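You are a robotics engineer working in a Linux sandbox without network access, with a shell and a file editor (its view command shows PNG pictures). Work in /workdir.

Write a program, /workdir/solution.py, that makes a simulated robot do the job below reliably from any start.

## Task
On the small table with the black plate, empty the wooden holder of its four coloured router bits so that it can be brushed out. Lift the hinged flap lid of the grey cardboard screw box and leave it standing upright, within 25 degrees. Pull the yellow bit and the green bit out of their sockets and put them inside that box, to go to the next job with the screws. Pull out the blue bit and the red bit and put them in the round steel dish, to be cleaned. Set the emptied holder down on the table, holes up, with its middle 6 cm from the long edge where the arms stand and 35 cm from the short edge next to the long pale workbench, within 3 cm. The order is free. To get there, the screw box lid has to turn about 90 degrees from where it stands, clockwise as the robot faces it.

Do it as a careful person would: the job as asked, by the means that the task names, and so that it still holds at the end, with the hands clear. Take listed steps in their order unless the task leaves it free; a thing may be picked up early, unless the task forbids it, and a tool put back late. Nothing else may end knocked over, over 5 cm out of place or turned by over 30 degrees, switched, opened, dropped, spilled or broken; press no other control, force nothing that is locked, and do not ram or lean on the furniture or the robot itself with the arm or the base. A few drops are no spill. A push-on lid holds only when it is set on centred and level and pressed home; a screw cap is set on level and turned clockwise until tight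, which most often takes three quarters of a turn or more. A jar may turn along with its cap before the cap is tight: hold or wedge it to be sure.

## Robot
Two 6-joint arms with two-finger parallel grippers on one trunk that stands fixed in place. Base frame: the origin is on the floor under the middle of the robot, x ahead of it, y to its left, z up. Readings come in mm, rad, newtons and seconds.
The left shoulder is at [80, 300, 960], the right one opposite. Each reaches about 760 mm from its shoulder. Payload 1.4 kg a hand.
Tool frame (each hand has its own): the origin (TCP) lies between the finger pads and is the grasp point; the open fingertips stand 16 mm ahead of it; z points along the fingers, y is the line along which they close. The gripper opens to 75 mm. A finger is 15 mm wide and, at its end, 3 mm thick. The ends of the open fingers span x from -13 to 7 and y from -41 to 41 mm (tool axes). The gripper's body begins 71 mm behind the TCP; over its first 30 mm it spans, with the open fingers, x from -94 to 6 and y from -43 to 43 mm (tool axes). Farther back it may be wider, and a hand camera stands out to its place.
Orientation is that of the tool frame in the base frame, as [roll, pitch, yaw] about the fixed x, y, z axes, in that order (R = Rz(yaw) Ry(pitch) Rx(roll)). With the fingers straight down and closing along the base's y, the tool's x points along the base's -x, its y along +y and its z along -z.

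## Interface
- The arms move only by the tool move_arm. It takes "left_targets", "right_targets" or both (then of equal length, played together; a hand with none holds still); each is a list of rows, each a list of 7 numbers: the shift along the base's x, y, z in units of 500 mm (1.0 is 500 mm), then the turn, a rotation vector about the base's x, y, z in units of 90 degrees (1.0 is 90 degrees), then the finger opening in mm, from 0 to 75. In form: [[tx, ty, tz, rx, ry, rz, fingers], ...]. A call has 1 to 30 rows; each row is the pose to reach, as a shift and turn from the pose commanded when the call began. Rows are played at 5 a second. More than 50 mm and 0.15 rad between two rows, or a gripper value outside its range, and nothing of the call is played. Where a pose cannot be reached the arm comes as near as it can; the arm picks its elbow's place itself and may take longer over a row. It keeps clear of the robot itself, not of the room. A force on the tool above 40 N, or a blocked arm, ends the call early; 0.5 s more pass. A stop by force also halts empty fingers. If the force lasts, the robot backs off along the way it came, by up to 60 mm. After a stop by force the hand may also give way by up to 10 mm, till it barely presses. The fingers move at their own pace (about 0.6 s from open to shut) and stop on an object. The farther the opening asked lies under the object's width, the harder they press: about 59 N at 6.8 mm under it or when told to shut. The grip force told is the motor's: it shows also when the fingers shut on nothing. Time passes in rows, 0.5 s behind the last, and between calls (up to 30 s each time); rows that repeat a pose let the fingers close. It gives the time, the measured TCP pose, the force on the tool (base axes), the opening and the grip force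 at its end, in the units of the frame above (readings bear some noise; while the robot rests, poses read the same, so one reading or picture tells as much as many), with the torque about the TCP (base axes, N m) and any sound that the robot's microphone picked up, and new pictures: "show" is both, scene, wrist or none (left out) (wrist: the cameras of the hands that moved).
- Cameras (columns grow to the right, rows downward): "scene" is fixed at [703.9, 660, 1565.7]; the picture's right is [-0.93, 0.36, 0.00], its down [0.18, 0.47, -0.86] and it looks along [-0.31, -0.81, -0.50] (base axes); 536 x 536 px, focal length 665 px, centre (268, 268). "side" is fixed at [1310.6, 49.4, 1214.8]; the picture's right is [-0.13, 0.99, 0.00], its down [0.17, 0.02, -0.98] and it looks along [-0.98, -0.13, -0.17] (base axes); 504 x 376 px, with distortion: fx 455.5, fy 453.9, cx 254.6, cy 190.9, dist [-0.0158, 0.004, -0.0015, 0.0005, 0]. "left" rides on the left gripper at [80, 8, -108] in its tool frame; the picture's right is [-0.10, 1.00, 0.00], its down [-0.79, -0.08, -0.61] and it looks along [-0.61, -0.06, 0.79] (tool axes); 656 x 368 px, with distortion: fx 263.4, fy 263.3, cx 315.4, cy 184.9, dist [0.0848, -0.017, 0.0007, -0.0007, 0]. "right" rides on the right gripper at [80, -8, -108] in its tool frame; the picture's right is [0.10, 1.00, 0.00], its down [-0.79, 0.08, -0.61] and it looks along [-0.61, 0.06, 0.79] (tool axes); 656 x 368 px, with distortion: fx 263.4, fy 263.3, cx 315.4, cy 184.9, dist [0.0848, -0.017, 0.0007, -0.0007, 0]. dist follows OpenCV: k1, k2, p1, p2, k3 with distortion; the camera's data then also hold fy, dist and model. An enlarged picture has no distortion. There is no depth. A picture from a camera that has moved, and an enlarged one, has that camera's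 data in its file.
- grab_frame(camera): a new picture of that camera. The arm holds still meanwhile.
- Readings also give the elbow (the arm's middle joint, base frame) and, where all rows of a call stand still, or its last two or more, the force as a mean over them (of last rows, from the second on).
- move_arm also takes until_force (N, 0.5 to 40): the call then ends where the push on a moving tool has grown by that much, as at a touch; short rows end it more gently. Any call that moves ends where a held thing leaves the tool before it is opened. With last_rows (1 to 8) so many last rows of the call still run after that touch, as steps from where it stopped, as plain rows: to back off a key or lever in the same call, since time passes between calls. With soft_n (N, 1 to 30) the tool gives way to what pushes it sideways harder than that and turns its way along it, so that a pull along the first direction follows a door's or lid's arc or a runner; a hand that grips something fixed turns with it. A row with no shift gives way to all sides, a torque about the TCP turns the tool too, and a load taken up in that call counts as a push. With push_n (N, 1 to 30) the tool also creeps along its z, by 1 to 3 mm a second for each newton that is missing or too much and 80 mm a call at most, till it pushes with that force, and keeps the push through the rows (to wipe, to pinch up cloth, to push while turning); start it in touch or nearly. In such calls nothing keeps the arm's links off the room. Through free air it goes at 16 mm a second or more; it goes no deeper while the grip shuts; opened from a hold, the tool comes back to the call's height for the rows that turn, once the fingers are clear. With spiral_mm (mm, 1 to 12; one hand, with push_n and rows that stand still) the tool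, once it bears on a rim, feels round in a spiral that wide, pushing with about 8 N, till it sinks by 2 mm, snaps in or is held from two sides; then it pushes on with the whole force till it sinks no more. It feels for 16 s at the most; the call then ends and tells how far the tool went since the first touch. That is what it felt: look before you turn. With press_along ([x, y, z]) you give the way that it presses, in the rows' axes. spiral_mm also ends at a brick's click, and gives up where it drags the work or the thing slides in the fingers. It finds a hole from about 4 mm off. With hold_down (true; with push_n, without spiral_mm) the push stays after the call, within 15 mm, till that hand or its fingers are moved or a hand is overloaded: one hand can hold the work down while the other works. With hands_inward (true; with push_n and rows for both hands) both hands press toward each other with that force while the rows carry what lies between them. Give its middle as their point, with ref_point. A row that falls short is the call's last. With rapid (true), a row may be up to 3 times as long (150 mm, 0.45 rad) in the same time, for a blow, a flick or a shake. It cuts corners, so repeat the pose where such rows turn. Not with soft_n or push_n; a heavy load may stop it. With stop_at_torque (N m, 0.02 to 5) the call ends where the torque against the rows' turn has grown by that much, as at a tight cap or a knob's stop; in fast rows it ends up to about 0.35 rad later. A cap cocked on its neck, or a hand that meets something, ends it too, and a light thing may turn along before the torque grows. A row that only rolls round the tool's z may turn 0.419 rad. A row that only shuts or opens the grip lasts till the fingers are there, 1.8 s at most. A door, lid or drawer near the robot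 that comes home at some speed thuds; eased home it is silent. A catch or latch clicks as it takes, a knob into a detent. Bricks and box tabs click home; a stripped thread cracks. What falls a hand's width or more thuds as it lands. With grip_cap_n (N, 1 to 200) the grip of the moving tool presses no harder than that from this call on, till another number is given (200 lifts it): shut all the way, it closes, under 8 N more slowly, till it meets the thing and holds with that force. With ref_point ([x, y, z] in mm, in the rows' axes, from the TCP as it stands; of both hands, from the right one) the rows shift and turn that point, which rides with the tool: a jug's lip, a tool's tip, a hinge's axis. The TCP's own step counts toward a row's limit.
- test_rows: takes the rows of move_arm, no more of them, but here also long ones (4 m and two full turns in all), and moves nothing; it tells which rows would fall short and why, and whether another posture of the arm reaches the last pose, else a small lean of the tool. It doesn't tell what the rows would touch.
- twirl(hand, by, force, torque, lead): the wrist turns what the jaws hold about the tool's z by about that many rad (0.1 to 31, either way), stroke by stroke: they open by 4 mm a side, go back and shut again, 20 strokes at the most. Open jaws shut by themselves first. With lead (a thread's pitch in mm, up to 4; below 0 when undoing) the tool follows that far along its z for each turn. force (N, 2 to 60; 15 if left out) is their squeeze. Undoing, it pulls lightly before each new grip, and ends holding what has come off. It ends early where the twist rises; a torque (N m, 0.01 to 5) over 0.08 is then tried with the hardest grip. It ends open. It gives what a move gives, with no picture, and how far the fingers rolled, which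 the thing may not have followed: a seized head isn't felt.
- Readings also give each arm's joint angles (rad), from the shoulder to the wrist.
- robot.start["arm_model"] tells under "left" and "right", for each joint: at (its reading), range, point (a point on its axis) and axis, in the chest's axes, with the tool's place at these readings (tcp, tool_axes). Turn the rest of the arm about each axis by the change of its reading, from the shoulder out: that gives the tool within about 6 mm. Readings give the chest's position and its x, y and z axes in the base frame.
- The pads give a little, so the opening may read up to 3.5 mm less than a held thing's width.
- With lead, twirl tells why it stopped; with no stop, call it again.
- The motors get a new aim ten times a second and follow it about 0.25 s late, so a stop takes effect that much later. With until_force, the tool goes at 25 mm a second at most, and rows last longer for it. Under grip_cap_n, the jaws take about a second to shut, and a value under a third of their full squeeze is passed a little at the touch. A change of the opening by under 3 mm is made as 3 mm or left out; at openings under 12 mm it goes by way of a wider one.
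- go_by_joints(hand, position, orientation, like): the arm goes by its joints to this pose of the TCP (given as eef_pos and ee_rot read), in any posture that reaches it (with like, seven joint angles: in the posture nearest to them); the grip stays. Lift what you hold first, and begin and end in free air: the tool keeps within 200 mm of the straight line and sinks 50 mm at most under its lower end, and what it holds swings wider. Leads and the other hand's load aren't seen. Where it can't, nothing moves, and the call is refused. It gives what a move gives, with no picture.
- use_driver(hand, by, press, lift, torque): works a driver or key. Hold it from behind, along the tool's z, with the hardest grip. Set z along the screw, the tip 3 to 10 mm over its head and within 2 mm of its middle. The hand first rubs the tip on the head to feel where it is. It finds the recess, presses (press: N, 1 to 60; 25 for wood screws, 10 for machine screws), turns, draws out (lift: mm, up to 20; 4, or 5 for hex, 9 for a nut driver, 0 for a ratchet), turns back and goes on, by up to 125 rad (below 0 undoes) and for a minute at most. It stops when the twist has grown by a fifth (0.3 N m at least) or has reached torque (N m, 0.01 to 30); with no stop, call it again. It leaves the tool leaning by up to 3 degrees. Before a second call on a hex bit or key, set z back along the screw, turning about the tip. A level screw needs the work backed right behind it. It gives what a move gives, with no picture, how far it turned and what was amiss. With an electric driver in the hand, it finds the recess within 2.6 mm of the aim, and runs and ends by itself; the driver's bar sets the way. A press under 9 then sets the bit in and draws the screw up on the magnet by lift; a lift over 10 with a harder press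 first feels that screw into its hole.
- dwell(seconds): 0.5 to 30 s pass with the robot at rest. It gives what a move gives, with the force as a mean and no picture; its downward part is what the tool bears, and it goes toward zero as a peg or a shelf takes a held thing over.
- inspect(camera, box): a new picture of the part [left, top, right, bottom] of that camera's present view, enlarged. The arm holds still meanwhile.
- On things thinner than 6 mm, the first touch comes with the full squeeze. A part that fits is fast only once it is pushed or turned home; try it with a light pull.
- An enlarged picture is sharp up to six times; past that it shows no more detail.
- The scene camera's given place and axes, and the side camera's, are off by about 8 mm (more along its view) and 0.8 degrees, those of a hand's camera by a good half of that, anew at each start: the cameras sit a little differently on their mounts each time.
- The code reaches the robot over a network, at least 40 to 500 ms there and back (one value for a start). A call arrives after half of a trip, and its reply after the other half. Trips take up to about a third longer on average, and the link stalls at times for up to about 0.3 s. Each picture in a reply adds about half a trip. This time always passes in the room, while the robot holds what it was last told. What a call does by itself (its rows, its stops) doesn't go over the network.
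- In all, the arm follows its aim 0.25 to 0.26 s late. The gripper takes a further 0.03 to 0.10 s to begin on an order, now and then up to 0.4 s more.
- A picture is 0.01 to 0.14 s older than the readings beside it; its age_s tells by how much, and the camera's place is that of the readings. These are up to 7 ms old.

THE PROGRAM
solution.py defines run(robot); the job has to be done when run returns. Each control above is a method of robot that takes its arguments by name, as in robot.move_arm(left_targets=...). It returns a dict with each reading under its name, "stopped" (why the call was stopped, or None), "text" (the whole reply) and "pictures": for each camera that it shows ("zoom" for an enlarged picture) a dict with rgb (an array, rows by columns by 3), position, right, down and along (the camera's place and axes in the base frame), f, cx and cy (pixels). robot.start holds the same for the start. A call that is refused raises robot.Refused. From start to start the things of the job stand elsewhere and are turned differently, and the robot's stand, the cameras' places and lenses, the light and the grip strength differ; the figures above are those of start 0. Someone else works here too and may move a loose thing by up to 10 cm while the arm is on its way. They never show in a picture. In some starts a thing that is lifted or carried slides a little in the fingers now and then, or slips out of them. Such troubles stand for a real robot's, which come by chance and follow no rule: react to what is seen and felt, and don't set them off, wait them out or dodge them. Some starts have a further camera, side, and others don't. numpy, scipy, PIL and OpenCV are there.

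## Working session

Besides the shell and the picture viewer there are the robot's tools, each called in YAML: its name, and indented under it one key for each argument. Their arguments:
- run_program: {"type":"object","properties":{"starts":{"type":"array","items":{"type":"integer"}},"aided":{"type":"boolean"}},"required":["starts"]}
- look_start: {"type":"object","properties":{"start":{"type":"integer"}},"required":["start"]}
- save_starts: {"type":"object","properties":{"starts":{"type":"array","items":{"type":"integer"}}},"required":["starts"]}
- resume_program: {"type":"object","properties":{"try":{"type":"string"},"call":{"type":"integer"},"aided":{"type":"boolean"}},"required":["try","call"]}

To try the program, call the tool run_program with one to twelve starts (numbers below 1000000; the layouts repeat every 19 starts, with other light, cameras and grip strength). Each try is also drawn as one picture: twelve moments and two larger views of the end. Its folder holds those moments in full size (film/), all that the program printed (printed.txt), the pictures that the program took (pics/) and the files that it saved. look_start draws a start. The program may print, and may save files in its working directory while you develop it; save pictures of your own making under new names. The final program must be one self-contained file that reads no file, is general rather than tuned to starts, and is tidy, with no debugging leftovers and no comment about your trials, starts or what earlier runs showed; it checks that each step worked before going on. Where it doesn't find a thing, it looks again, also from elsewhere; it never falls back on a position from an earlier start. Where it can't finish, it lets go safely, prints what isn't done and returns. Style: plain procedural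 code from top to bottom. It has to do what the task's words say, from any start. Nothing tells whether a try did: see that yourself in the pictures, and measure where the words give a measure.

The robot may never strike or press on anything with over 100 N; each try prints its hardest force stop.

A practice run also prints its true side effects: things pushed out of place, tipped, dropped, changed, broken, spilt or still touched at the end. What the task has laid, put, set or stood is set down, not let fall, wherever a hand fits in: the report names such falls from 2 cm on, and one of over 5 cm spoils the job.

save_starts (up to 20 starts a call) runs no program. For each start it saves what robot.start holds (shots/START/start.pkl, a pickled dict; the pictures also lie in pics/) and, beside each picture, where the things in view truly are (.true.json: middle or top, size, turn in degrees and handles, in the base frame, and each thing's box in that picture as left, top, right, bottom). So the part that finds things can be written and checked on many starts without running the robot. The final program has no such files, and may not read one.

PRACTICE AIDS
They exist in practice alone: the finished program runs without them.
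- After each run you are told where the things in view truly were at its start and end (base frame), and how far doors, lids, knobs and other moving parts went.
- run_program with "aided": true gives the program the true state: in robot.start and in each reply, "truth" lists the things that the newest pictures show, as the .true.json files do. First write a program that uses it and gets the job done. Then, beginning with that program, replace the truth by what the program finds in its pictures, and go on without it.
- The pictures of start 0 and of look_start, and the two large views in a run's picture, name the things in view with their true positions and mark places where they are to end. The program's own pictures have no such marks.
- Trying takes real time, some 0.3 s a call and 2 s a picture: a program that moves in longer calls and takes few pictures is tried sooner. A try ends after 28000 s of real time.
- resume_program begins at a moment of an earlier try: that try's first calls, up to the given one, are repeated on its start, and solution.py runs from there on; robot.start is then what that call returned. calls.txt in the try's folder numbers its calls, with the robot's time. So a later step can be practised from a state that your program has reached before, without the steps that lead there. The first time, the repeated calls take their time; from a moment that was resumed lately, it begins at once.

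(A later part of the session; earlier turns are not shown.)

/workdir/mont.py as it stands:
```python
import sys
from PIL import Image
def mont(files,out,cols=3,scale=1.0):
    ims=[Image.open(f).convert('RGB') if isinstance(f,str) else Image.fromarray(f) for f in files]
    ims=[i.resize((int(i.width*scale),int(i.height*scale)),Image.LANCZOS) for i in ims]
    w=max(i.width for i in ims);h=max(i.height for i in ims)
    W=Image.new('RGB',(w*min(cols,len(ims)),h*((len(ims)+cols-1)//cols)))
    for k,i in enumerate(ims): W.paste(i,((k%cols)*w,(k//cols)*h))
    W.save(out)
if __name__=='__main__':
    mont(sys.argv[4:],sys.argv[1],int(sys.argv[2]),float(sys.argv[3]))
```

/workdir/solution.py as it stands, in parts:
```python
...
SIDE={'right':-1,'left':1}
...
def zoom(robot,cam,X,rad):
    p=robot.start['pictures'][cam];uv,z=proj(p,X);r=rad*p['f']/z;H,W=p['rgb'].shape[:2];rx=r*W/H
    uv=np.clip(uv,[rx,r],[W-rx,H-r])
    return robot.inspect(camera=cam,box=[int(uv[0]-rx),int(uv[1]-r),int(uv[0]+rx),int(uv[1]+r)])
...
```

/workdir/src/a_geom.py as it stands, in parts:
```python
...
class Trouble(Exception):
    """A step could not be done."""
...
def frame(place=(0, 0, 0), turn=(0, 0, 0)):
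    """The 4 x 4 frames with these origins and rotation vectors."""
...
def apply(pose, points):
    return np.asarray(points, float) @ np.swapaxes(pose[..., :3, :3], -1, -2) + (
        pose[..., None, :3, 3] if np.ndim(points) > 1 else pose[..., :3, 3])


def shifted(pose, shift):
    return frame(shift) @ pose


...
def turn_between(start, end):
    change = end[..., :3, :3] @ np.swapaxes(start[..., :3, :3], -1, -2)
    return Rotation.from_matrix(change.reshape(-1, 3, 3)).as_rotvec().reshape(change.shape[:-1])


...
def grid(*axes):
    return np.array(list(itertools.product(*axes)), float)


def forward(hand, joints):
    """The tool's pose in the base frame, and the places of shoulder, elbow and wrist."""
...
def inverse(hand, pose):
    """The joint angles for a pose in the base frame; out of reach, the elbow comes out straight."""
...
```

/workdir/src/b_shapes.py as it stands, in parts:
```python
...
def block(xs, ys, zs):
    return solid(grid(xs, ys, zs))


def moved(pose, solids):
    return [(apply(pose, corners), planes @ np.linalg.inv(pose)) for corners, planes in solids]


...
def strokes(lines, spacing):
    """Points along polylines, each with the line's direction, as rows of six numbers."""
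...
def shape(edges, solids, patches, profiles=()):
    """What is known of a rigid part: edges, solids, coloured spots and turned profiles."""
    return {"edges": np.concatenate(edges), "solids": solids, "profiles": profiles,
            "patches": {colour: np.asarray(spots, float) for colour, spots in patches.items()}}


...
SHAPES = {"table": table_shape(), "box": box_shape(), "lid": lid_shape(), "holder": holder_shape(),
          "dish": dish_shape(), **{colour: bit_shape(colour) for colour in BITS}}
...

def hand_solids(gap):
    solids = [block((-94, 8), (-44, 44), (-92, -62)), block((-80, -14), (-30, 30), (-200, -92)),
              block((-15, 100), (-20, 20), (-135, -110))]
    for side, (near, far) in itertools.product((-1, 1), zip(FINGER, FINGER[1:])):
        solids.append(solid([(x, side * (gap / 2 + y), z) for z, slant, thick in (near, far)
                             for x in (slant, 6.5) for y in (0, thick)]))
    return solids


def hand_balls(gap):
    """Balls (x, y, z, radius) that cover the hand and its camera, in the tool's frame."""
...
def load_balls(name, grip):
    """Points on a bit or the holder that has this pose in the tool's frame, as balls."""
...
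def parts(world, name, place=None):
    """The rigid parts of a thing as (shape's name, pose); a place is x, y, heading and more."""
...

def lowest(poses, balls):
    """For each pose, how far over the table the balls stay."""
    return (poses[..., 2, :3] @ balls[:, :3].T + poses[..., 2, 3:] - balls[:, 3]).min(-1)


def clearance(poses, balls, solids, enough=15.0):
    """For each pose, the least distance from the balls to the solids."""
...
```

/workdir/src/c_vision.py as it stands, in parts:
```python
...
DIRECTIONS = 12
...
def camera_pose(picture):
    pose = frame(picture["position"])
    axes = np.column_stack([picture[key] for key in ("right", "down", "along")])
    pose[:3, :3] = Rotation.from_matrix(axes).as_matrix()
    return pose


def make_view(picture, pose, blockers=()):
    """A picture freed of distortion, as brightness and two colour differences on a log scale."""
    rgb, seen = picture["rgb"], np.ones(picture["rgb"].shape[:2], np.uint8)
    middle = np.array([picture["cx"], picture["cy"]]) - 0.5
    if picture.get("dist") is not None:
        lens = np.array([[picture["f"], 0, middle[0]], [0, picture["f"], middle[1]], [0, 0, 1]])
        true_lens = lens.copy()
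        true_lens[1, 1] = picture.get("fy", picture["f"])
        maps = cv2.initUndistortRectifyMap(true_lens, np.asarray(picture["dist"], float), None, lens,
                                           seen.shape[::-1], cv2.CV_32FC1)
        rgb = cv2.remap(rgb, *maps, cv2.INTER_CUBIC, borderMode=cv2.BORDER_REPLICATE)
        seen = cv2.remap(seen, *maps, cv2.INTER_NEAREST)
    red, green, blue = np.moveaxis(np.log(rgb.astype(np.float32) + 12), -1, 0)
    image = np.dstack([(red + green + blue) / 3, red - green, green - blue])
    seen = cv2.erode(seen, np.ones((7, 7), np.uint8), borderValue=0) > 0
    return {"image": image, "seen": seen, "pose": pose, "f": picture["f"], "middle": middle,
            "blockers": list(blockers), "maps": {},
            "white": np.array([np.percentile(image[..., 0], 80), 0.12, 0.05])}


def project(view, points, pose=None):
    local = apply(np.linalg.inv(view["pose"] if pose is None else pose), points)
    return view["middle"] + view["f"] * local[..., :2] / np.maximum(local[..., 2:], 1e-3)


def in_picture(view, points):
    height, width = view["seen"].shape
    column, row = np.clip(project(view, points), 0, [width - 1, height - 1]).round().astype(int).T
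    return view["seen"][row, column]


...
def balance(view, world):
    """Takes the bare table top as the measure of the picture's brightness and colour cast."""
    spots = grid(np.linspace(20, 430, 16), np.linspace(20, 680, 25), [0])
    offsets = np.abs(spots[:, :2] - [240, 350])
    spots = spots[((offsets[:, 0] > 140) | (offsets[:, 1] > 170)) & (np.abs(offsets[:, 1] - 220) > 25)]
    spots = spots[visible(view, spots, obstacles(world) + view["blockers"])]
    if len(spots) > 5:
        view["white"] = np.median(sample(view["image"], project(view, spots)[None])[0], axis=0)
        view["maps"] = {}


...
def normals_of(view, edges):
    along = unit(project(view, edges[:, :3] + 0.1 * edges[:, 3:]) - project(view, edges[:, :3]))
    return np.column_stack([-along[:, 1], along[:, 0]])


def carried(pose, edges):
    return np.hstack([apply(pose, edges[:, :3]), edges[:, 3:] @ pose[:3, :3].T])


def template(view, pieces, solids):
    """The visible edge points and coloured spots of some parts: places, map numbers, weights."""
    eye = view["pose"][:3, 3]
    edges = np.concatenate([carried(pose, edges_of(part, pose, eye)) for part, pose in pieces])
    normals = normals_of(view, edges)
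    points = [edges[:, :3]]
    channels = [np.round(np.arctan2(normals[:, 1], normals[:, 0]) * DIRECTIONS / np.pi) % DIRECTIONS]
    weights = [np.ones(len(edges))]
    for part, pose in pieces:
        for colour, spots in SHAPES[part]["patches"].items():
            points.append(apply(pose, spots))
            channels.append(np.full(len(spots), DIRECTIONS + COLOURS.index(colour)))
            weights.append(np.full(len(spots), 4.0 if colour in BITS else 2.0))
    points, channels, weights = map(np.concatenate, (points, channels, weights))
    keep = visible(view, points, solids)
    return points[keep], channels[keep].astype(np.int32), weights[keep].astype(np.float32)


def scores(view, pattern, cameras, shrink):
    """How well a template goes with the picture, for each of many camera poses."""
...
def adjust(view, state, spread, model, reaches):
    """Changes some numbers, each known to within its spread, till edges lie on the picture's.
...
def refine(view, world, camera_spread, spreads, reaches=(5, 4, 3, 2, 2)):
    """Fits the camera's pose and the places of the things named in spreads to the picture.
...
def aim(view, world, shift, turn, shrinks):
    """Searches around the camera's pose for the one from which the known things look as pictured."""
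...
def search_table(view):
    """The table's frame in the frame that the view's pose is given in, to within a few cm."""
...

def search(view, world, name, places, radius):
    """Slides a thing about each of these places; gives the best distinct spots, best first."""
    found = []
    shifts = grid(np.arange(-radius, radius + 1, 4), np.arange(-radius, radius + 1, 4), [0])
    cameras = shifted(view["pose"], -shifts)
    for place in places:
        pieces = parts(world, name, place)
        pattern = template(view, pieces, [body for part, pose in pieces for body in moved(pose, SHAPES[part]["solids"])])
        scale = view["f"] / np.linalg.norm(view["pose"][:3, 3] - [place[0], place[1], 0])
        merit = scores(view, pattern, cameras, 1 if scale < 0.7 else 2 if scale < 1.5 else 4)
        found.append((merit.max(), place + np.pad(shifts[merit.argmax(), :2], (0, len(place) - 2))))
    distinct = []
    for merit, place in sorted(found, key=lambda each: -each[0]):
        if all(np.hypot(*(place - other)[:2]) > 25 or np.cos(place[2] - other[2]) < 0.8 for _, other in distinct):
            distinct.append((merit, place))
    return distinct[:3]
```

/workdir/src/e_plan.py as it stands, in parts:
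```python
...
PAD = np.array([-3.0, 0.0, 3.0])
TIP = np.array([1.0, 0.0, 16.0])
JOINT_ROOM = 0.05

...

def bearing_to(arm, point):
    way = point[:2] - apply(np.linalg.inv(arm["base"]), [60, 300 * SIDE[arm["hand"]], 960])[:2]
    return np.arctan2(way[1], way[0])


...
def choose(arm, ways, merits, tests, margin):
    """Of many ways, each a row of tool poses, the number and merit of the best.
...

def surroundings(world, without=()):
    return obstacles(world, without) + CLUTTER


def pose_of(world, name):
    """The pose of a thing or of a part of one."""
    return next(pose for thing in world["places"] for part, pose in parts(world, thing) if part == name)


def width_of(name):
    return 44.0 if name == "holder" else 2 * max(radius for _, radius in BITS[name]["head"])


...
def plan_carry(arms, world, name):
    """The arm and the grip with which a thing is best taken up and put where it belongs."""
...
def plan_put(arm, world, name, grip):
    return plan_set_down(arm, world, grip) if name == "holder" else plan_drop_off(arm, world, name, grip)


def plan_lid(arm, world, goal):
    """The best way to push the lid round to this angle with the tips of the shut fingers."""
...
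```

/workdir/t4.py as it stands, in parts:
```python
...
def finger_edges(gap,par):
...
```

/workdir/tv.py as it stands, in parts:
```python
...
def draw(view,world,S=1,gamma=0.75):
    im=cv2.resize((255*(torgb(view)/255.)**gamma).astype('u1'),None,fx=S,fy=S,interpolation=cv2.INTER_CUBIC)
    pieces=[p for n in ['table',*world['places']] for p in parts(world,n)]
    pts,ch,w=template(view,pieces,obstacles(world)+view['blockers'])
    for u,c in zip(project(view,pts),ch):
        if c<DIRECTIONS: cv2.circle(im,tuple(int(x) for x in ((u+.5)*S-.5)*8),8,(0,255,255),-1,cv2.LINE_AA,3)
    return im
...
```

```bash
cd /workdir; cat > src/d_motion.py <<'EOF'


# ---------------------------------------------------------------- moving the arms

# How far each joint stays behind its command, by its friction.
FRICTION = np.array([4, 13, 10, 8, 4, 4]) / 1000
JOINT_ROOM = 0.05


def reach(arm, poses):
    """The joint readings at which the tool has these poses, and the room left to their limits."""
    joints = inverse(arm["hand"], arm["base"] @ poses) - arm["offsets"]
    return joints, np.minimum(joints - JOINT_LOW, JOINT_HIGH - joints).min(-1)


def pose_at(arm, joints):
    return np.linalg.inv(arm["base"]) @ forward(arm["hand"], joints + arm["offsets"])[0]


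def tool_pose(arm):
    return pose_at(arm, arm["joints"])


def note(arm, reply):
    arm["joints"] = np.delete(reply[arm["hand"] + "_joint angles"], 2)
    arm["gap"] = reply[arm["hand"] + "_finger_gap"]


def recalibrate(arm, pose):
    """Fits the table's place and the joints' offsets to the poses at which the tool was seen."""
    arm["sightings"] = arm["sightings"][-15:] + [(arm["joints"], pose)]
    joints, poses = map(np.array, zip(*arm["sightings"]))
    weights = np.append(np.ones(len(joints) - 1), 6)[:, None]
    spreads = np.array([10, 10, 10, 0.015, 0.015, 0.015, 0.01, 0.01, 0.01, 0.03, 0.03, 0.03])

    def misfit(numbers):
        change = numbers * spreads
        arm["base"] = arm["first base"] @ frame([*TABLE / 2, 0]) @ frame(change[:3], change[3:6]) @ frame([*-TABLE / 2, 0])
        arm["offsets"] = change[6:]
        expected = pose_at(arm, joints)
        errors = np.hstack([(expected - poses)[:, :3, 3] / 3, turn_between(poses, expected) / 0.015])
        return np.append(errors * weights, numbers)

    misfit(least_squares(misfit, np.zeros(12)).x)


def play(robot, arm, commands):
    """Plays these joint angles as rows."""
    hand = arm["hand"]
    for part in np.array_split(commands, (len(commands) + 21) // 22):
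        start, poses = forward(hand, arm["command"])[0], forward(hand, part)[0]
        rows = np.column_stack([(poses - start)[:, :3, 3] / 500, turn_between(start, poses) / (np.pi / 2),
                                np.full(len(part), arm["opening"])])
        reply = robot.move_arm(**{hand + "_targets": rows.tolist()})
        note(arm, reply)
        arm["command"] = part[-1]
        if reply["stopped"] or np.abs(arm["joints"] - part[-1]).max() > 0.1:
            arm["command"] = arm["target"] = arm["joints"]
            raise Trouble(f"the {hand} arm stopped short ({reply['stopped']})")


def subdivide(arm, corners, step):
    """Joint angles along a way, so that the tool goes at most this many mm from one to the next."""
    path = []
    for start, end in zip(corners, corners[1:]):
        poses = forward(arm["hand"], np.linspace(start, end, 11))[0]
        lengths = np.maximum(np.linalg.norm(np.diff(poses[:, :3, 3], axis=0), axis=1),
                             np.linalg.norm(turn_between(poses[:-1], poses[1:]), axis=1) * 320)
        path.extend(np.linspace(start, end, int(10 * lengths.max() / step) + 2)[1:])
    return np.array(path)


def drive(robot, arm, corners, step):
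    """Moves through these joint angles, leading each joint by as much as it will lag."""
    path = subdivide(arm, [arm["target"], *corners], step)
    lead, commands = arm["command"] - arm["target"], []
    for joints, change in zip(path, np.diff(path, axis=0, prepend=[arm["target"]])):
        lead = np.clip(lead + 6 * change, -FRICTION, FRICTION)
        commands.append(joints + lead)
    arm["target"] = path[-1]
    play(robot, arm, np.array(commands))


def settle(robot, arm):
    """Nudges the joints that have come to rest beside their target."""
    for _ in range(3):
        error = arm["target"] - arm["joints"]
        if np.linalg.norm((pose_at(arm, arm["target"]) - tool_pose(arm))[:3, 3]) < 1.5:
            return
        sense = np.sign(error)
        lead = sense * np.clip(sense * (arm["command"] - arm["joints"]), FRICTION, 2 * FRICTION)
        play(robot, arm, np.where(np.abs(error) > 0.0018, arm["target"] + lead, arm["command"])[None])


def follow(robot, arm, poses, step=10):
    joints, room = reach(arm, np.asarray(poses))
    if room.min() < 0:
        raise Trouble("the way has got out of reach")
    drive(robot, arm, joints, step)


def set_fingers(robot, arm, opening):
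    if opening != arm["opening"]:
        arm["opening"] = opening
        play(robot, arm, np.tile(arm["command"], (3, 1)))


def balls_of(arm):
    """The hand as it is now, with what it holds."""
    balls = hand_balls(max(arm["gap"], arm["opening"]))
    return np.vstack([balls, load_balls(*arm["load"])]) if arm["load"] else balls


def travel(robot, arm, world, goal):
    """Goes to these joint angles through free air, in as low an arch as clears all things."""
    balls, solids = balls_of(arm), surroundings(world, arm["load"][:1])

    def gaps(joints):
        poses = pose_at(arm, joints)
        return np.minimum(clearance(poses, balls, solids, 25), lowest(poses, balls))

    def raised(joints, lift):
        straight, room = reach(arm, shifted(pose_at(arm, joints), lift * UP))
        return straight if room > 0.02 else joints - np.array([0, lift / 500, 0, 0, 0, 0])

    start, best = arm["target"], (-np.inf, None)
    for first, second in sorted(grid(*[(0, 30, 60, 100, 150)] * 2), key=sum):
        corners = [start, raised(start, first), raised(goal, second), goal]
        path = np.vstack([start, subdivide(arm, corners, 12)])
        found, places = gaps(path), pose_at(arm, path)[:, :3, 3]
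        wanted = np.minimum(*(found[end] - 2 + 0.2 * np.linalg.norm(places - places[end], axis=1) for end in (0, -1)))
        best = max(best, ((found - np.minimum(wanted, 20)).min(), corners), key=lambda each: each[0])
        if best[0] >= 0:
            break
    corners = best[1]
    drive(robot, arm, [end for begin, end in zip(corners, corners[1:]) if np.abs(end - begin).max() > 1e-6] or [goal], 32)
EOF
python - <<'EOF'
s=open('/workdir/src/e_plan.py').read()
a=s.index('JOINT_ROOM = 0.05');b=s.index('def bearing_to')
s=s[:a]+'\n\n'+s[b:]
a=s.index('def surroundings');b=s.index('def width_of')
mv=s[a:b];s=s[:a]+s[b:]
s+='''

def plan_look(arm, world, pose, point):
    """A pose in free air near this one, from which the hand's camera sees the point well."""
    back, aside, rise = grid((30, 55, 80, 110, 140), (0, 20, 45), (0, 20, 45, 75)).T
    poses = frame(np.outer(rise, UP)) @ pose @ frame(np.column_stack([aside, 0 * back, -back]))
    x, y, z = apply(np.linalg.inv(poses @ arm["mount"]), point).T
    merits = -np.abs(y / z + 0.22) * 40 - np.abs(x / z) * 5 - (back + aside + rise) / 25
    tests = [([0], balls_of(arm), surroundings(world, arm["load"][:1]), 0)]
    index, _ = choose(arm, poses[:, None], merits, tests, 25)
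    if index is None:
        raise Trouble("there is no room to look")
    return poses[index]
'''
open('/workdir/src/e_plan.py','w').write(s)
s=open('/workdir/src/b_shapes.py').read()
s=s.replace('def lowest(',mv+'def lowest(')
s=s.replace('''def hand_solids(gap):
    solids = [block((-94, 8), (-44, 44), (-92, -62)), block((-80, -14), (-30, 30), (-200, -92)),
              block((-15, 100), (-20, 20), (-135, -110))]
''','''def finger_edges(gap):
    """The outlines that the hand's camera sees of the fingers."""
    outer = [(6.5, 1.8, 15.3), (6.5, 3.5, 8), (6.5, 7.2, -13), (6.5, 11.1, -22), (6.5, 18.5, -40)]
    inner = [(6.5, 0, 15.3), (-5, 0, 15.3), (-14, 0, 6), (-26.9, 0, -13), (-35.9, 0, -27)]
    return strokes([[(x, side * (gap / 2 + y), z) for x, y, z in line]
                    for line in (outer, inner) for side in (-1, 1)], 2)


def hand_solids(gap):
    solids = [block((-94, 10), (-50, 50), (-92, -58))]
''')
open('/workdir/src/b_shapes.py','w').write(s)
s=open('/workdir/src/c_vision.py').read()
s=s.replace('def make_view(picture, pose, blockers=()):','def make_view(picture, pose):').replace('''            "blockers": list(blockers), "maps": {},
            "white": np.array([np.percentile(image[..., 0], 80), 0.12, 0.05])}''','''            "maps": {}, "white": np.array([np.percentile(image[..., 0], 80), 0.09, 0.06])}''').replace(' + view["blockers"]','')
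s=s.replace('''def in_picture(''','''def mask_out(view, solids):
    """Leaves out the part of the picture that these solids cover."""
    covered = np.zeros(view["seen"].shape, np.uint8)
    for corners, _ in solids:
        cv2.fillConvexPoly(covered, cv2.convexHull(project(view, corners).clip(-9999, 9999).astype(np.int32)), 1)
    view["seen"] &= cv2.dilate(covered, np.ones((7, 7), np.uint8)) == 0


def in_picture(''')
s=s.replace('''def carried(''','''def edge_channels(view, edges):
    across, down = normals_of(view, edges).T
    return np.round(np.arctan2(down, across) * DIRECTIONS / np.pi).astype(np.int32) % DIRECTIONS


def carried(''')
s=s.replace('''    normals = normals_of(view, edges)
    points = [edges[:, :3]]
    channels = [np.round(np.arctan2(normals[:, 1], normals[:, 0]) * DIRECTIONS / np.pi) % DIRECTIONS]
    weights = [np.ones(len(edges))]
''','''    points, channels, weights = [edges[:, :3]], [edge_channels(view, edges)], [np.ones(len(edges))]
''')
a=s.index('def search(view')
s=s[:a]+'''def search(view, world, name, places, radius, step):
    """Slides a thing about each of these places; gives the best distinct spots, best first."""
    found = []
    shifts = grid(*[np.arange(-radius, radius + 1, step)] * 2, [0])
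    cameras = shifted(view["pose"], -shifts)
    for place in places:
        pieces = parts(world, name, place)
        solids = [body for part, pose in pieces for body in moved(pose, SHAPES[part]["solids"])]
        blur = step * view["f"] / np.linalg.norm(view["pose"][:3, 3] - [place[0], place[1], 0])
        merit = scores(view, template(view, pieces, solids), cameras, 1 if blur < 3 else 2 if blur < 6 else 4)
        found.append((merit.max(), place + np.pad(shifts[merit.argmax(), :2], (0, len(place) - 2))))
    distinct = []
    for merit, place in sorted(found, key=lambda each: -each[0]):
        if all(np.hypot(*(place - other)[:2]) > 25 or np.cos(place[2] - other[2]) < 0.9 for other in distinct):
            distinct.append(place)
    return distinct[:4]


def find_mount(picture, given, gap):
    """Where a hand's camera sits in the tool's frame, from how it sees the fingers."""
    view, edges = make_view(picture, given), finger_edges(gap)
    shifts = grid(np.arange(-10, 10.1), np.arange(-10, 10.1), np.arange(-24, 24.1, 1.5))
    pattern = edges[:, :3], edge_channels(view, edges), np.ones(len(edges), np.float32)
    merit = scores(view, pattern, given @ frame(shifts), 1) - 0.003 * ((shifts / [2.7, 2.7, 6.5]) ** 2).sum(1)

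    def mount(shift):
        return given @ frame(shifts[merit.argmax()] + shift)

    def model(_):
        return lambda shift: project(view, edges[:, :3], mount(shift)), normals_of(view, edges)

    shift, found = adjust(view, np.zeros(3), [3, 3, 5], model, (3, 2, 2))
    return mount(shift), found.mean()
'''
open('/workdir/src/c_vision.py','w').write(s)
EOF
sed -i "s/+view\['blockers'\]//" tv.py
cat > src/f_look.py <<'EOF'


# ---------------------------------------------------------------- keeping track of the things

SPREADS = {"box": (4, 4, 0.05, 0.04), "holder": (4, 4, 0.05), "dish": (4, 4, 0.001)}
FOUND = 0.55


def fixed_view(robot, world, camera, place=None, radius=110):
    """A new picture from a fixed camera; with a place, an enlarged one of what lies around it."""
    known = world["cameras"][camera]
    if place is None:
        picture = robot.grab_frame(camera=camera)["pictures"][camera]
    else:
        size, point = np.array(known["seen"].shape[::-1]), np.array([place[0], place[1], 40])
        half = size * min(radius * known["f"] / np.linalg.norm(known["pose"][:3, 3] - point) / size[1], 0.5)
        middle = np.clip(project(known, point), half, size - half)
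        box = [int(value) for value in (*(middle - half), *(middle + half))]
        picture = robot.inspect(camera=camera, box=box)["pictures"]["zoom"]
    view = make_view(picture, np.linalg.inv(known["table"]) @ camera_pose(picture))
    view["white"] = known["white"]
    balance(view, world)
    return view


def fit_best(view, world, name, places):
    """Fits a thing to the picture from each of these places; keeps the best if it is good."""
    best = FOUND, None
    for place in places:
        trial = {**world, "places": {**world["places"], name: place}}
        fitted, quality = refine(dict(view), trial, (0.01, 1e-5), {name: SPREADS[name]}, (8, 5, 3, 2))
        share, count = quality[name]
        if count > 25 and share > best[0]:
            best = share, fitted[name]
    if best[1] is not None:
        world["places"][name] = best[1]
    return best[1] is not None


def guesses(world, name, spots, step):
    """Places of a thing on these spots, turned every way that it can be."""
    last = world["places"].get(name, np.zeros(len(SPREADS[name])))
    turns = {"box": np.arange(0, 2 * np.pi, step), "dish": [0],
             "holder": np.arange(-np.pi / 2, np.pi / 2, step)}[name]
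    return [np.array([*spot, last[2] + turn, *last[3:]]) for spot in spots for turn in turns]


def find_in(view, world, name, zoom=None):
    """Looks for a thing all over the table, then closer at the likeliest spots."""
    spots = grid(np.arange(75, 450, 150), np.arange(70, 700, 140))
    tried = []
    for place in search(view, world, name, guesses(world, name, spots, 0.175), 76, 4):
        if all(np.hypot(*(place - other)[:2]) > 30 for other in tried):
            tried.append(place)
            close = zoom(place) if zoom else view
            if fit_best(close, world, name, search(close, world, name, guesses(world, name, [place[:2]], 0.07), 30, 2)):
                return True
    return False


def find(robot, world, name):
    """Finds a thing anew with the fixed cameras."""
    for camera in world["cameras"]:
        view = fixed_view(robot, world, camera)
        if find_in(view, world, name, lambda place: fixed_view(robot, world, camera, place)):
            return True
    return False


def look(robot, arm, world):
    """Takes a picture with a hand's camera, and learns from it where the hand and the things are.

    Returns the view and the names of the things that it shows where they were expected.
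    """
    picture = robot.grab_frame(camera=arm["hand"])["pictures"][arm["hand"]]
    view = make_view(picture, arm["mount"])
    mask_out(view, hand_solids(arm["gap"]))
    if arm["load"]:
        mask_out(view, moved(arm["load"][1], SHAPES[arm["load"][0]]["solids"]))
    view["pose"] = tool_pose(arm) @ arm["mount"]
    others = {**world, "places": {name: place for name, place in world["places"].items()
                                  if name not in arm["load"][:1]}}
    doubt = 1 if arm["sightings"] else 2.5
    balance(view, others)
    aim(view, others, 4 * doubt, 0.014 * doubt, (4, 4, 2, 2, 1))
    balance(view, others)
    spreads = {name: SPREADS[name] for name in others["places"] if name in SPREADS}
    places, quality = refine(view, others, (6, 0.02), spreads)
    seen = {name for name, (share, count) in quality.items() if share > FOUND and count > 25}
    if seen:
        recalibrate(arm, view["pose"] @ np.linalg.inv(arm["mount"]))
        world["places"].update({name: places[name] for name in seen - {"table", *BITS}})
    view["quality"] = quality
    return view, seen


def survey(robot):
    """Finds the table, the things on it and how the cameras sit."""
    pictures = robot.start["pictures"]
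    world = {"places": {}, "socketed": list(BITS), "cameras": {}}
    view = make_view(pictures["scene"], camera_pose(pictures["scene"]))
    view["pose"] = np.linalg.inv(search_table(view)) @ view["pose"]
    balance(view, world)
    aim(view, world, 12, 0.015, (4, 2, 2, 1, 1))
    refine(view, world, (15, 0.02), {})
    table = view["table"] = camera_pose(pictures["scene"]) @ np.linalg.inv(view["pose"])
    world["cameras"]["scene"] = view
    for name in ("dish", "holder", "box"):
        if not find(robot, world, name):
            raise Trouble(f"the {name} was not found")
    arms = []
    for hand in SIDE:
        arm = {"hand": hand, "first base": table, "base": table, "offsets": np.zeros(6),
               "sightings": [], "load": (), "opening": 75}
        note(arm, robot.start)
        arm["home"] = arm["command"] = arm["target"] = arm["joints"]
        given = np.linalg.inv(forward(hand, arm["joints"])[0]) @ camera_pose(pictures[hand])
        arm["mount"], _ = find_mount(pictures[hand], given, arm["gap"])
        arms.append(arm)
    return world, arms
EOF
cat > src/g_job.py <<'EOF'


# ---------------------------------------------------------------- the job

def approach(robot, arm, world, plan, index, point):
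    """Looks at the thing that a plan is for, from near its pose of this number.

    Returns the plan's way, carried along to where the thing is seen to be, or None if the thing
    has been moved and a new plan is needed.
    """
    name = plan["thing"]
    thing = "holder" if name in world["socketed"] else name
    before = np.eye(4) if name == "table" else pose_of(world, name)
    travel(robot, arm, world, reach(arm, plan_look(arm, world, plan["way"][index], point))[0])
    view, seen = look(robot, arm, world)
    if thing not in seen:
        print(f"the {thing} is not where it was")
        if thing != "table" and not (find(robot, world, thing) or find_in(view, world, thing)):
            raise Trouble(f"the {thing} was not found")
        return None
    change = (np.eye(4) if name == "table" else pose_of(world, name)) @ np.linalg.inv(before)
    way = change @ plan["way"]
    if np.abs(way - plan["way"])[:, :3, 3].max() < 10 and reach(arm, way)[1].min() > 0.01:
        return way
    return None


def park(robot, arm, world):
    if np.abs(arm["target"] - arm["home"]).max() > 0.01:
        travel(robot, arm, world, arm["home"])


def take_up(robot, arms, world, name):
    for _ in range(4):
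        arm, plan = plan_carry(arms, world, name)
        for other in arms:
            if other is not arm:
                park(robot, other, world)
        way = approach(robot, arm, world, plan, 2, apply(plan["way"][2], PAD))
        if way is not None:
            break
    else:
        raise Trouble(f"the {name} thing could not be approached")
    set_fingers(robot, arm, plan["opening"])
    travel(robot, arm, world, reach(arm, way[0])[0])
    follow(robot, arm, way[1:3])
    settle(robot, arm)
    set_fingers(robot, arm, 0)
    grip = np.linalg.inv(tool_pose(arm)) @ pose_of(world, name)
    if abs(arm["gap"] - width_of(name)) > 7:
        set_fingers(robot, arm, plan["opening"])
        follow(robot, arm, way[1::-1])
        raise Trouble(f"the grip missed the {name} thing")
    arm["load"] = name, grip
    if name in world["socketed"]:
        world["socketed"].remove(name)
    follow(robot, arm, way[3:])
    return arm


def put_down(robot, arm, world):
    name, grip = arm["load"]
    for _ in range(4):
        plan = plan_put(arm, world, name, grip)
        if plan is None:
            raise Trouble(f"the {name} thing cannot be put in its place")
        way = approach(robot, arm, world, plan, 3, apply(plan["way"][3], PAD))
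        if way is not None:
            break
    else:
        raise Trouble(f"the {name} thing could not be brought to its place")
    travel(robot, arm, world, reach(arm, way[0])[0])
    follow(robot, arm, way[1:])
    set_fingers(robot, arm, plan["opening"])
    arm["load"] = ()
    if name == "holder":
        world["places"]["holder"][:2] = HOLDER_GOAL
    follow(robot, arm, way[2::-1])
    look(robot, arm, world)


def measure_lid(robot, world):
    view = fixed_view(robot, world, "scene", world["places"]["box"], 140)
    place = world["places"]["box"]
    found = []
    for angle in np.arange(0, 2.7, 0.05):
        pieces = parts(world, "box", [*place[:3], angle])
        solids = [body for part, pose in pieces for body in moved(pose, SHAPES[part]["solids"])]
        shifts = grid(*[np.arange(-12, 13, 2)] * 2, [0])
        found.append((scores(view, template(view, pieces, solids), shifted(view["pose"], -shifts), 4).max(), angle))
    place[3] = max(found)[1]
    fit_best(view, world, "box", search(view, world, "box", [place], 16, 2))
    print("lid", np.degrees(world["places"]["box"][3]))


def raise_lid(robot, arms, world):
    arm = arms[0]
    park(robot, arms[1], world)
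    for _ in range(4):
        plan = plan_lid(arm, world, np.radians(95))
        if plan is None:
            raise Trouble("the lid is out of reach")
        way = approach(robot, arm, world, plan, 2, apply(plan["way"][2], TIP))
        if way is not None:
            break
    else:
        raise Trouble("the lid could not be approached")
    set_fingers(robot, arm, 0)
    travel(robot, arm, world, reach(arm, way[0])[0])
    follow(robot, arm, way[1:2])
    settle(robot, arm)
    follow(robot, arm, way[2:], 8)
    measure_lid(robot, world)


def run(robot):
    try:
        world, arms = survey(robot)
        for name in ("red", "blue", "lid", "green", "yellow", "holder"):
            if name == "lid":
                raise_lid(robot, arms, world)
            else:
                put_down(robot, take_up(robot, arms, world, name), world)
        for arm in arms:
            park(robot, arm, world)
    except Trouble as trouble:
        print("not done:", trouble)
EOF
cat > dev.py <<'EOF'


# ---- development hooks
import pickle, time, traceback, builtins
np.set_printoptions(precision=1, suppress=True, linewidth=220)
_log = open('log.txt', 'w'); _rec = []; _state = {'truth': {}, 't': 0, 'n': 0}
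def L(*a): builtins.print('%6.1f' % _state['t'], '#%d' % _state['n'], *a, file=_log, flush=True)
def print(*a): L('PRINT', *a); builtins.print(*a)
_NAMES = {'flush trim router bit': 'green', 'cove router bit': 'yellow', 'dovetail router bit': 'blue', 'straight router bit': 'red', 'router bit holder': 'holder', 'screw box': 'box', 'screw box lid': 'lid', 'steel parts dish': 'dish'}
def _truth(o):
    for t in o.get('truth') or []:
        if t['name'] == 'router table front edge': _state['O'] = np.array(t['top']) - [40, 350, 0]
        if t['name'] in _NAMES:
            n = _NAMES[t['name']]; old = _state['truth'].get(n); _state['truth'][n] = t
            key = lambda t: (t.get('centre'), t.get('yaw'), t.get('tilt'), t.get('now'))
            if old and key(old) != key(t): L('   truth', n, np.array(t['centre']) - _state.get('O', 0), 'yaw', t.get('yaw'), 'tilt', t.get('tilt'), 'now', t.get('now'))
class _Robot:
    def __init__(s, r): s.r = r; s.start = r.start; s.Refused = r.Refused; _truth(r.start)
    def __getattr__(s, name):
        def call(**kw):
            o = getattr(s.r, name)(**kw); _state['n'] += 1; _state['t'] = o.get('t', _state['t']); _state['o'] = o
            extra = [l for l in o['text'].split('\n') if l.strip() and not l.startswith(('left_', 'right_', 'chest', 't:', 'right joints', 'left joints'))]
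            if name == 'move_arm' and (extra or o['stopped']): L('   !!', o['stopped'], extra)
            _truth(o)
            return o
        return call
def _q(arm, pose):
    q = reach(arm, pose)[0]; return 'p%.0f s%.0f r%.0f' % (180 - np.degrees(q[1:4].sum()), np.degrees(q[4]) - 90, np.degrees(q[5]))
def _wrap(name, after):
    f = globals()[name]
    def g(*a, **k):
        pre = _state['pre'] = (tool_pose(a[1]), pickle.dumps((a[1], {k: v for k, v in a[2].items() if k != 'cameras'}))) if name == 'look' else None
        t0 = time.process_time(); r = f(*a, **k); after(r, a, pre, time.process_time() - t0); return r
    globals()[name] = g
def _errs(world):
    T = _state['truth']; O = _state.get('O'); out = []
    for n, p in world['places'].items():
        out.append('%s %s' % (n, np.r_[p[:2], np.degrees(p[2:4])] if n not in T or O is None else np.r_[p[:2] - (np.array(T[n]['centre']) - O)[:2], np.degrees(p[2:4])]))
    return ' '.join(out)
def _look(r, a, pre, dt):
    view, seen = r; arm = a[1]; now = view['pose'] @ np.linalg.inv(arm['mount'])
    L('look', arm['hand'], 'at', now[:3, 3], 'surprise', (now - pre[0])[:3, 3], np.degrees(turn_between(pre[0], now)), {n: '%.2f/%d' % q for n, q in view['quality'].items()}, _errs(a[2]))
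    _rec.append({'n': _state['n'], 'picture': _state['o']['pictures'], 'before': pre[1], 'pose': view['pose'], 'tool': now, 'joints': arm['joints'], 'places': {k: v.copy() for k, v in a[2]['places'].items()}, 'truth': dict(_state['truth']), 'O': _state.get('O')})
def _drive(tag):
    def h(r, a, pre, dt):
        arm = a[1]; o = _state['o']
        L(' ', tag, arm['hand'], tool_pose(arm)[:3, 3], 'err', (tool_pose(arm) - pose_at(arm, arm['target']))[:3, 3], 'gap', arm['gap'], 'F', o.get(arm['hand'] + '_contact_force'))
    return h
_wrap('look', _look)
for _n in ('follow', 'settle', 'set_fingers', 'travel'): _wrap(_n, _drive(_n))
_wrap('plan_carry', lambda r, a, p, dt: L('plan_carry', a[2], r[0]['hand'], '%.1f' % r[1]['merit'], _q(r[0], r[1]['way'][2]), '%.0fs' % dt))
_wrap('plan_lid', lambda r, a, p, dt: L('plan_lid', r and ('%.1f' % r['merit'], _q(a[0], r['way'][2]), r['sinks']), '%.0fs' % dt))
_wrap('find', lambda r, a, p, dt: L('find', a[2:], r, _errs(a[1]), '%.0fs' % dt))
_wrap('find_mount', lambda r, a, p, dt: L('mount', r[0][:3, 3], '%.2f' % r[1]))
_wrap('approach', lambda r, a, p, dt: L('approach', a[3]['thing'], r is not None, '%.1f' % a[3]['merit'], _q(a[1], a[3]['way'][a[4]]), 'fall %.0f' % a[3].get('fall', 0)))
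_run = run
def run(robot):
    try: _run(_Robot(robot))
    except Exception: L(traceback.format_exc()); raise
    finally: pickle.dump(_rec, open('rec.pkl', 'wb'))
EOF
cat > build.sh <<'EOF'
#!/bin/bash
cd /workdir
if [ "$1" = final ]; then cat src/*.py > solution.py; else cat src/*.py dev.py > solution.py; fi
python -m py_compile solution.py && rm -rf __pycache__
EOF
chmod +x build.sh; ./build.sh; python -m pyflakes solution.py 2>/dev/null | head
```

```text
(no output)
```

run_program:
  starts: [4]
  aided: true

```text
start 4: the program ran to its end; ended at 169 s after 100 calls; force stops 0; side effects: none; picture: runs/006_start4/film.png
truly, at the start (base frame, mm): screw box lid middle [688.0, -133.0, 945.0], turned to -0.0 degrees (shut 0.0, open 150.0); cove router bit middle [489.0, -121.0, 914.0], turned -50.0 degrees; screw box middle [680.0, -136.0, 912.0], turned -71.0 degrees; flush trim router bit middle [489.0, -153.0, 922.0], turned -30.0 degrees; dovetail router bit middle [489.0, -89.0, 915.0], turned -70.0 degrees; steel parts dish middle [650.0, 3.0, 901.0], turned 88.0 degrees; straight router bit middle [489.0, -57.0, 918.0], turned -90.0 degrees; router bit holder middle [489.0, -105.0, 895.0], turned -90.0 degrees; router table front edge top [400.0, 100.0, 880.0], turned -90.0 degrees; thick pine board middle [540.0, -560.0, 897.0], turned -87.0 degrees; front right middle plate screw middle [487.0, 53.0, 873.0], slid to -0.0 (shut 0.0, open 8.0); cream driver bit middle [707.0, 233.0, 909.0], turned to -0.0 degrees (shut 0.0, open 360.0); grey rag middle [767.0, -517.0, 908.0], its own corners [[732.0, -454.0, 885.0], [831.0, -526.0, 887.0], [672.0, -630.0, 915.0], [804.0, -493.0, 944.0]], 20% lying open
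truly, at the end (base frame, mm): screw box lid middle [736.0, -116.0, 993.0], turned to 91.6 degrees (shut 0.0, open 150.0); cove router bit middle [683.0, -143.0, 904.0], turned -102.0 degrees; screw box middle [680.0, -136.0, 912.0], turned -71.0 degrees; flush trim router bit middle [659.0, -124.0, 901.0], turned 99.0 degrees; dovetail router bit middle [654.0, 6.0, 892.0], turned 160.0 degrees; steel parts dish middle [650.0, 3.0, 901.0], turned 88.0 degrees; straight router bit middle [672.0, -7.0, 892.0], turned -13.0 degrees; router bit holder middle [420.0, 100.0, 895.0], turned -90.0 degrees; router table front edge top [400.0, 100.0, 880.0], turned -90.0 degrees; front right corner plate screw middle [487.0, -43.0, 873.0], slid to -0.0 (shut 0.0, open 8.0); thick pine board middle [540.0, -560.0, 897.0], turned -87.0 degrees; front right middle plate screw middle [487.0, 53.0, 873.0], slid to -0.0 (shut 0.0, open 8.0); back right corner plate screw middle [712.0, -43.0, 873.0], slid to -0.0 (shut 0.0, open 8.0); cream driver bit middle [707.0, 233.0, 909.0], turned to -0.0 degrees (shut 0.0, open 360.0); grey rag middle [767.0, -517.0, 908.0], its own corners [[732.0, -454.0, 885.0], [831.0, -526.0, 887.0], [672.0, -630.0, 915.0], [804.0, -493.0, 944.0]], 20% lying open
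truly, parts that move: screw box lid turns from 0 (shut) to 150 (open) degrees: -0 at the start, -0 to 91.6 on the way, 91.6 at the end; front right middle plate screw slides from 0 (shut) to 8 (open) mm: -0 at the start, -0 to -0 on the way, -0 at the end; cream driver bit turns from 0 (shut) to 360 (open) degrees: -0 at the start, -0 to -0 on the way, -0 at the end; back right corner plate screw slides from 0 (shut) to 8 (open) mm: -0 at the start, -0 to -0 on the way, -0 at the end; cream driver trigger slides from 0 (shut) to 8 (open) mm: -0 at the start, -0 to -0 on the way, -0 at the end; right side plate screw slides from 0 (shut) to 8 (open) mm: -0 at the start, -0 to -0 on the way, -0 at the end; front left middle plate screw slides from 0 (shut) to 8 (open) mm: -0 at the start, -0 to -0 on the way, -0 at the end; back left corner plate screw slides from 0 (shut) to 8 (open) mm: 3 at the start, 3 to 3 on the way, 3 at the end
lid 91.24174526281112
```

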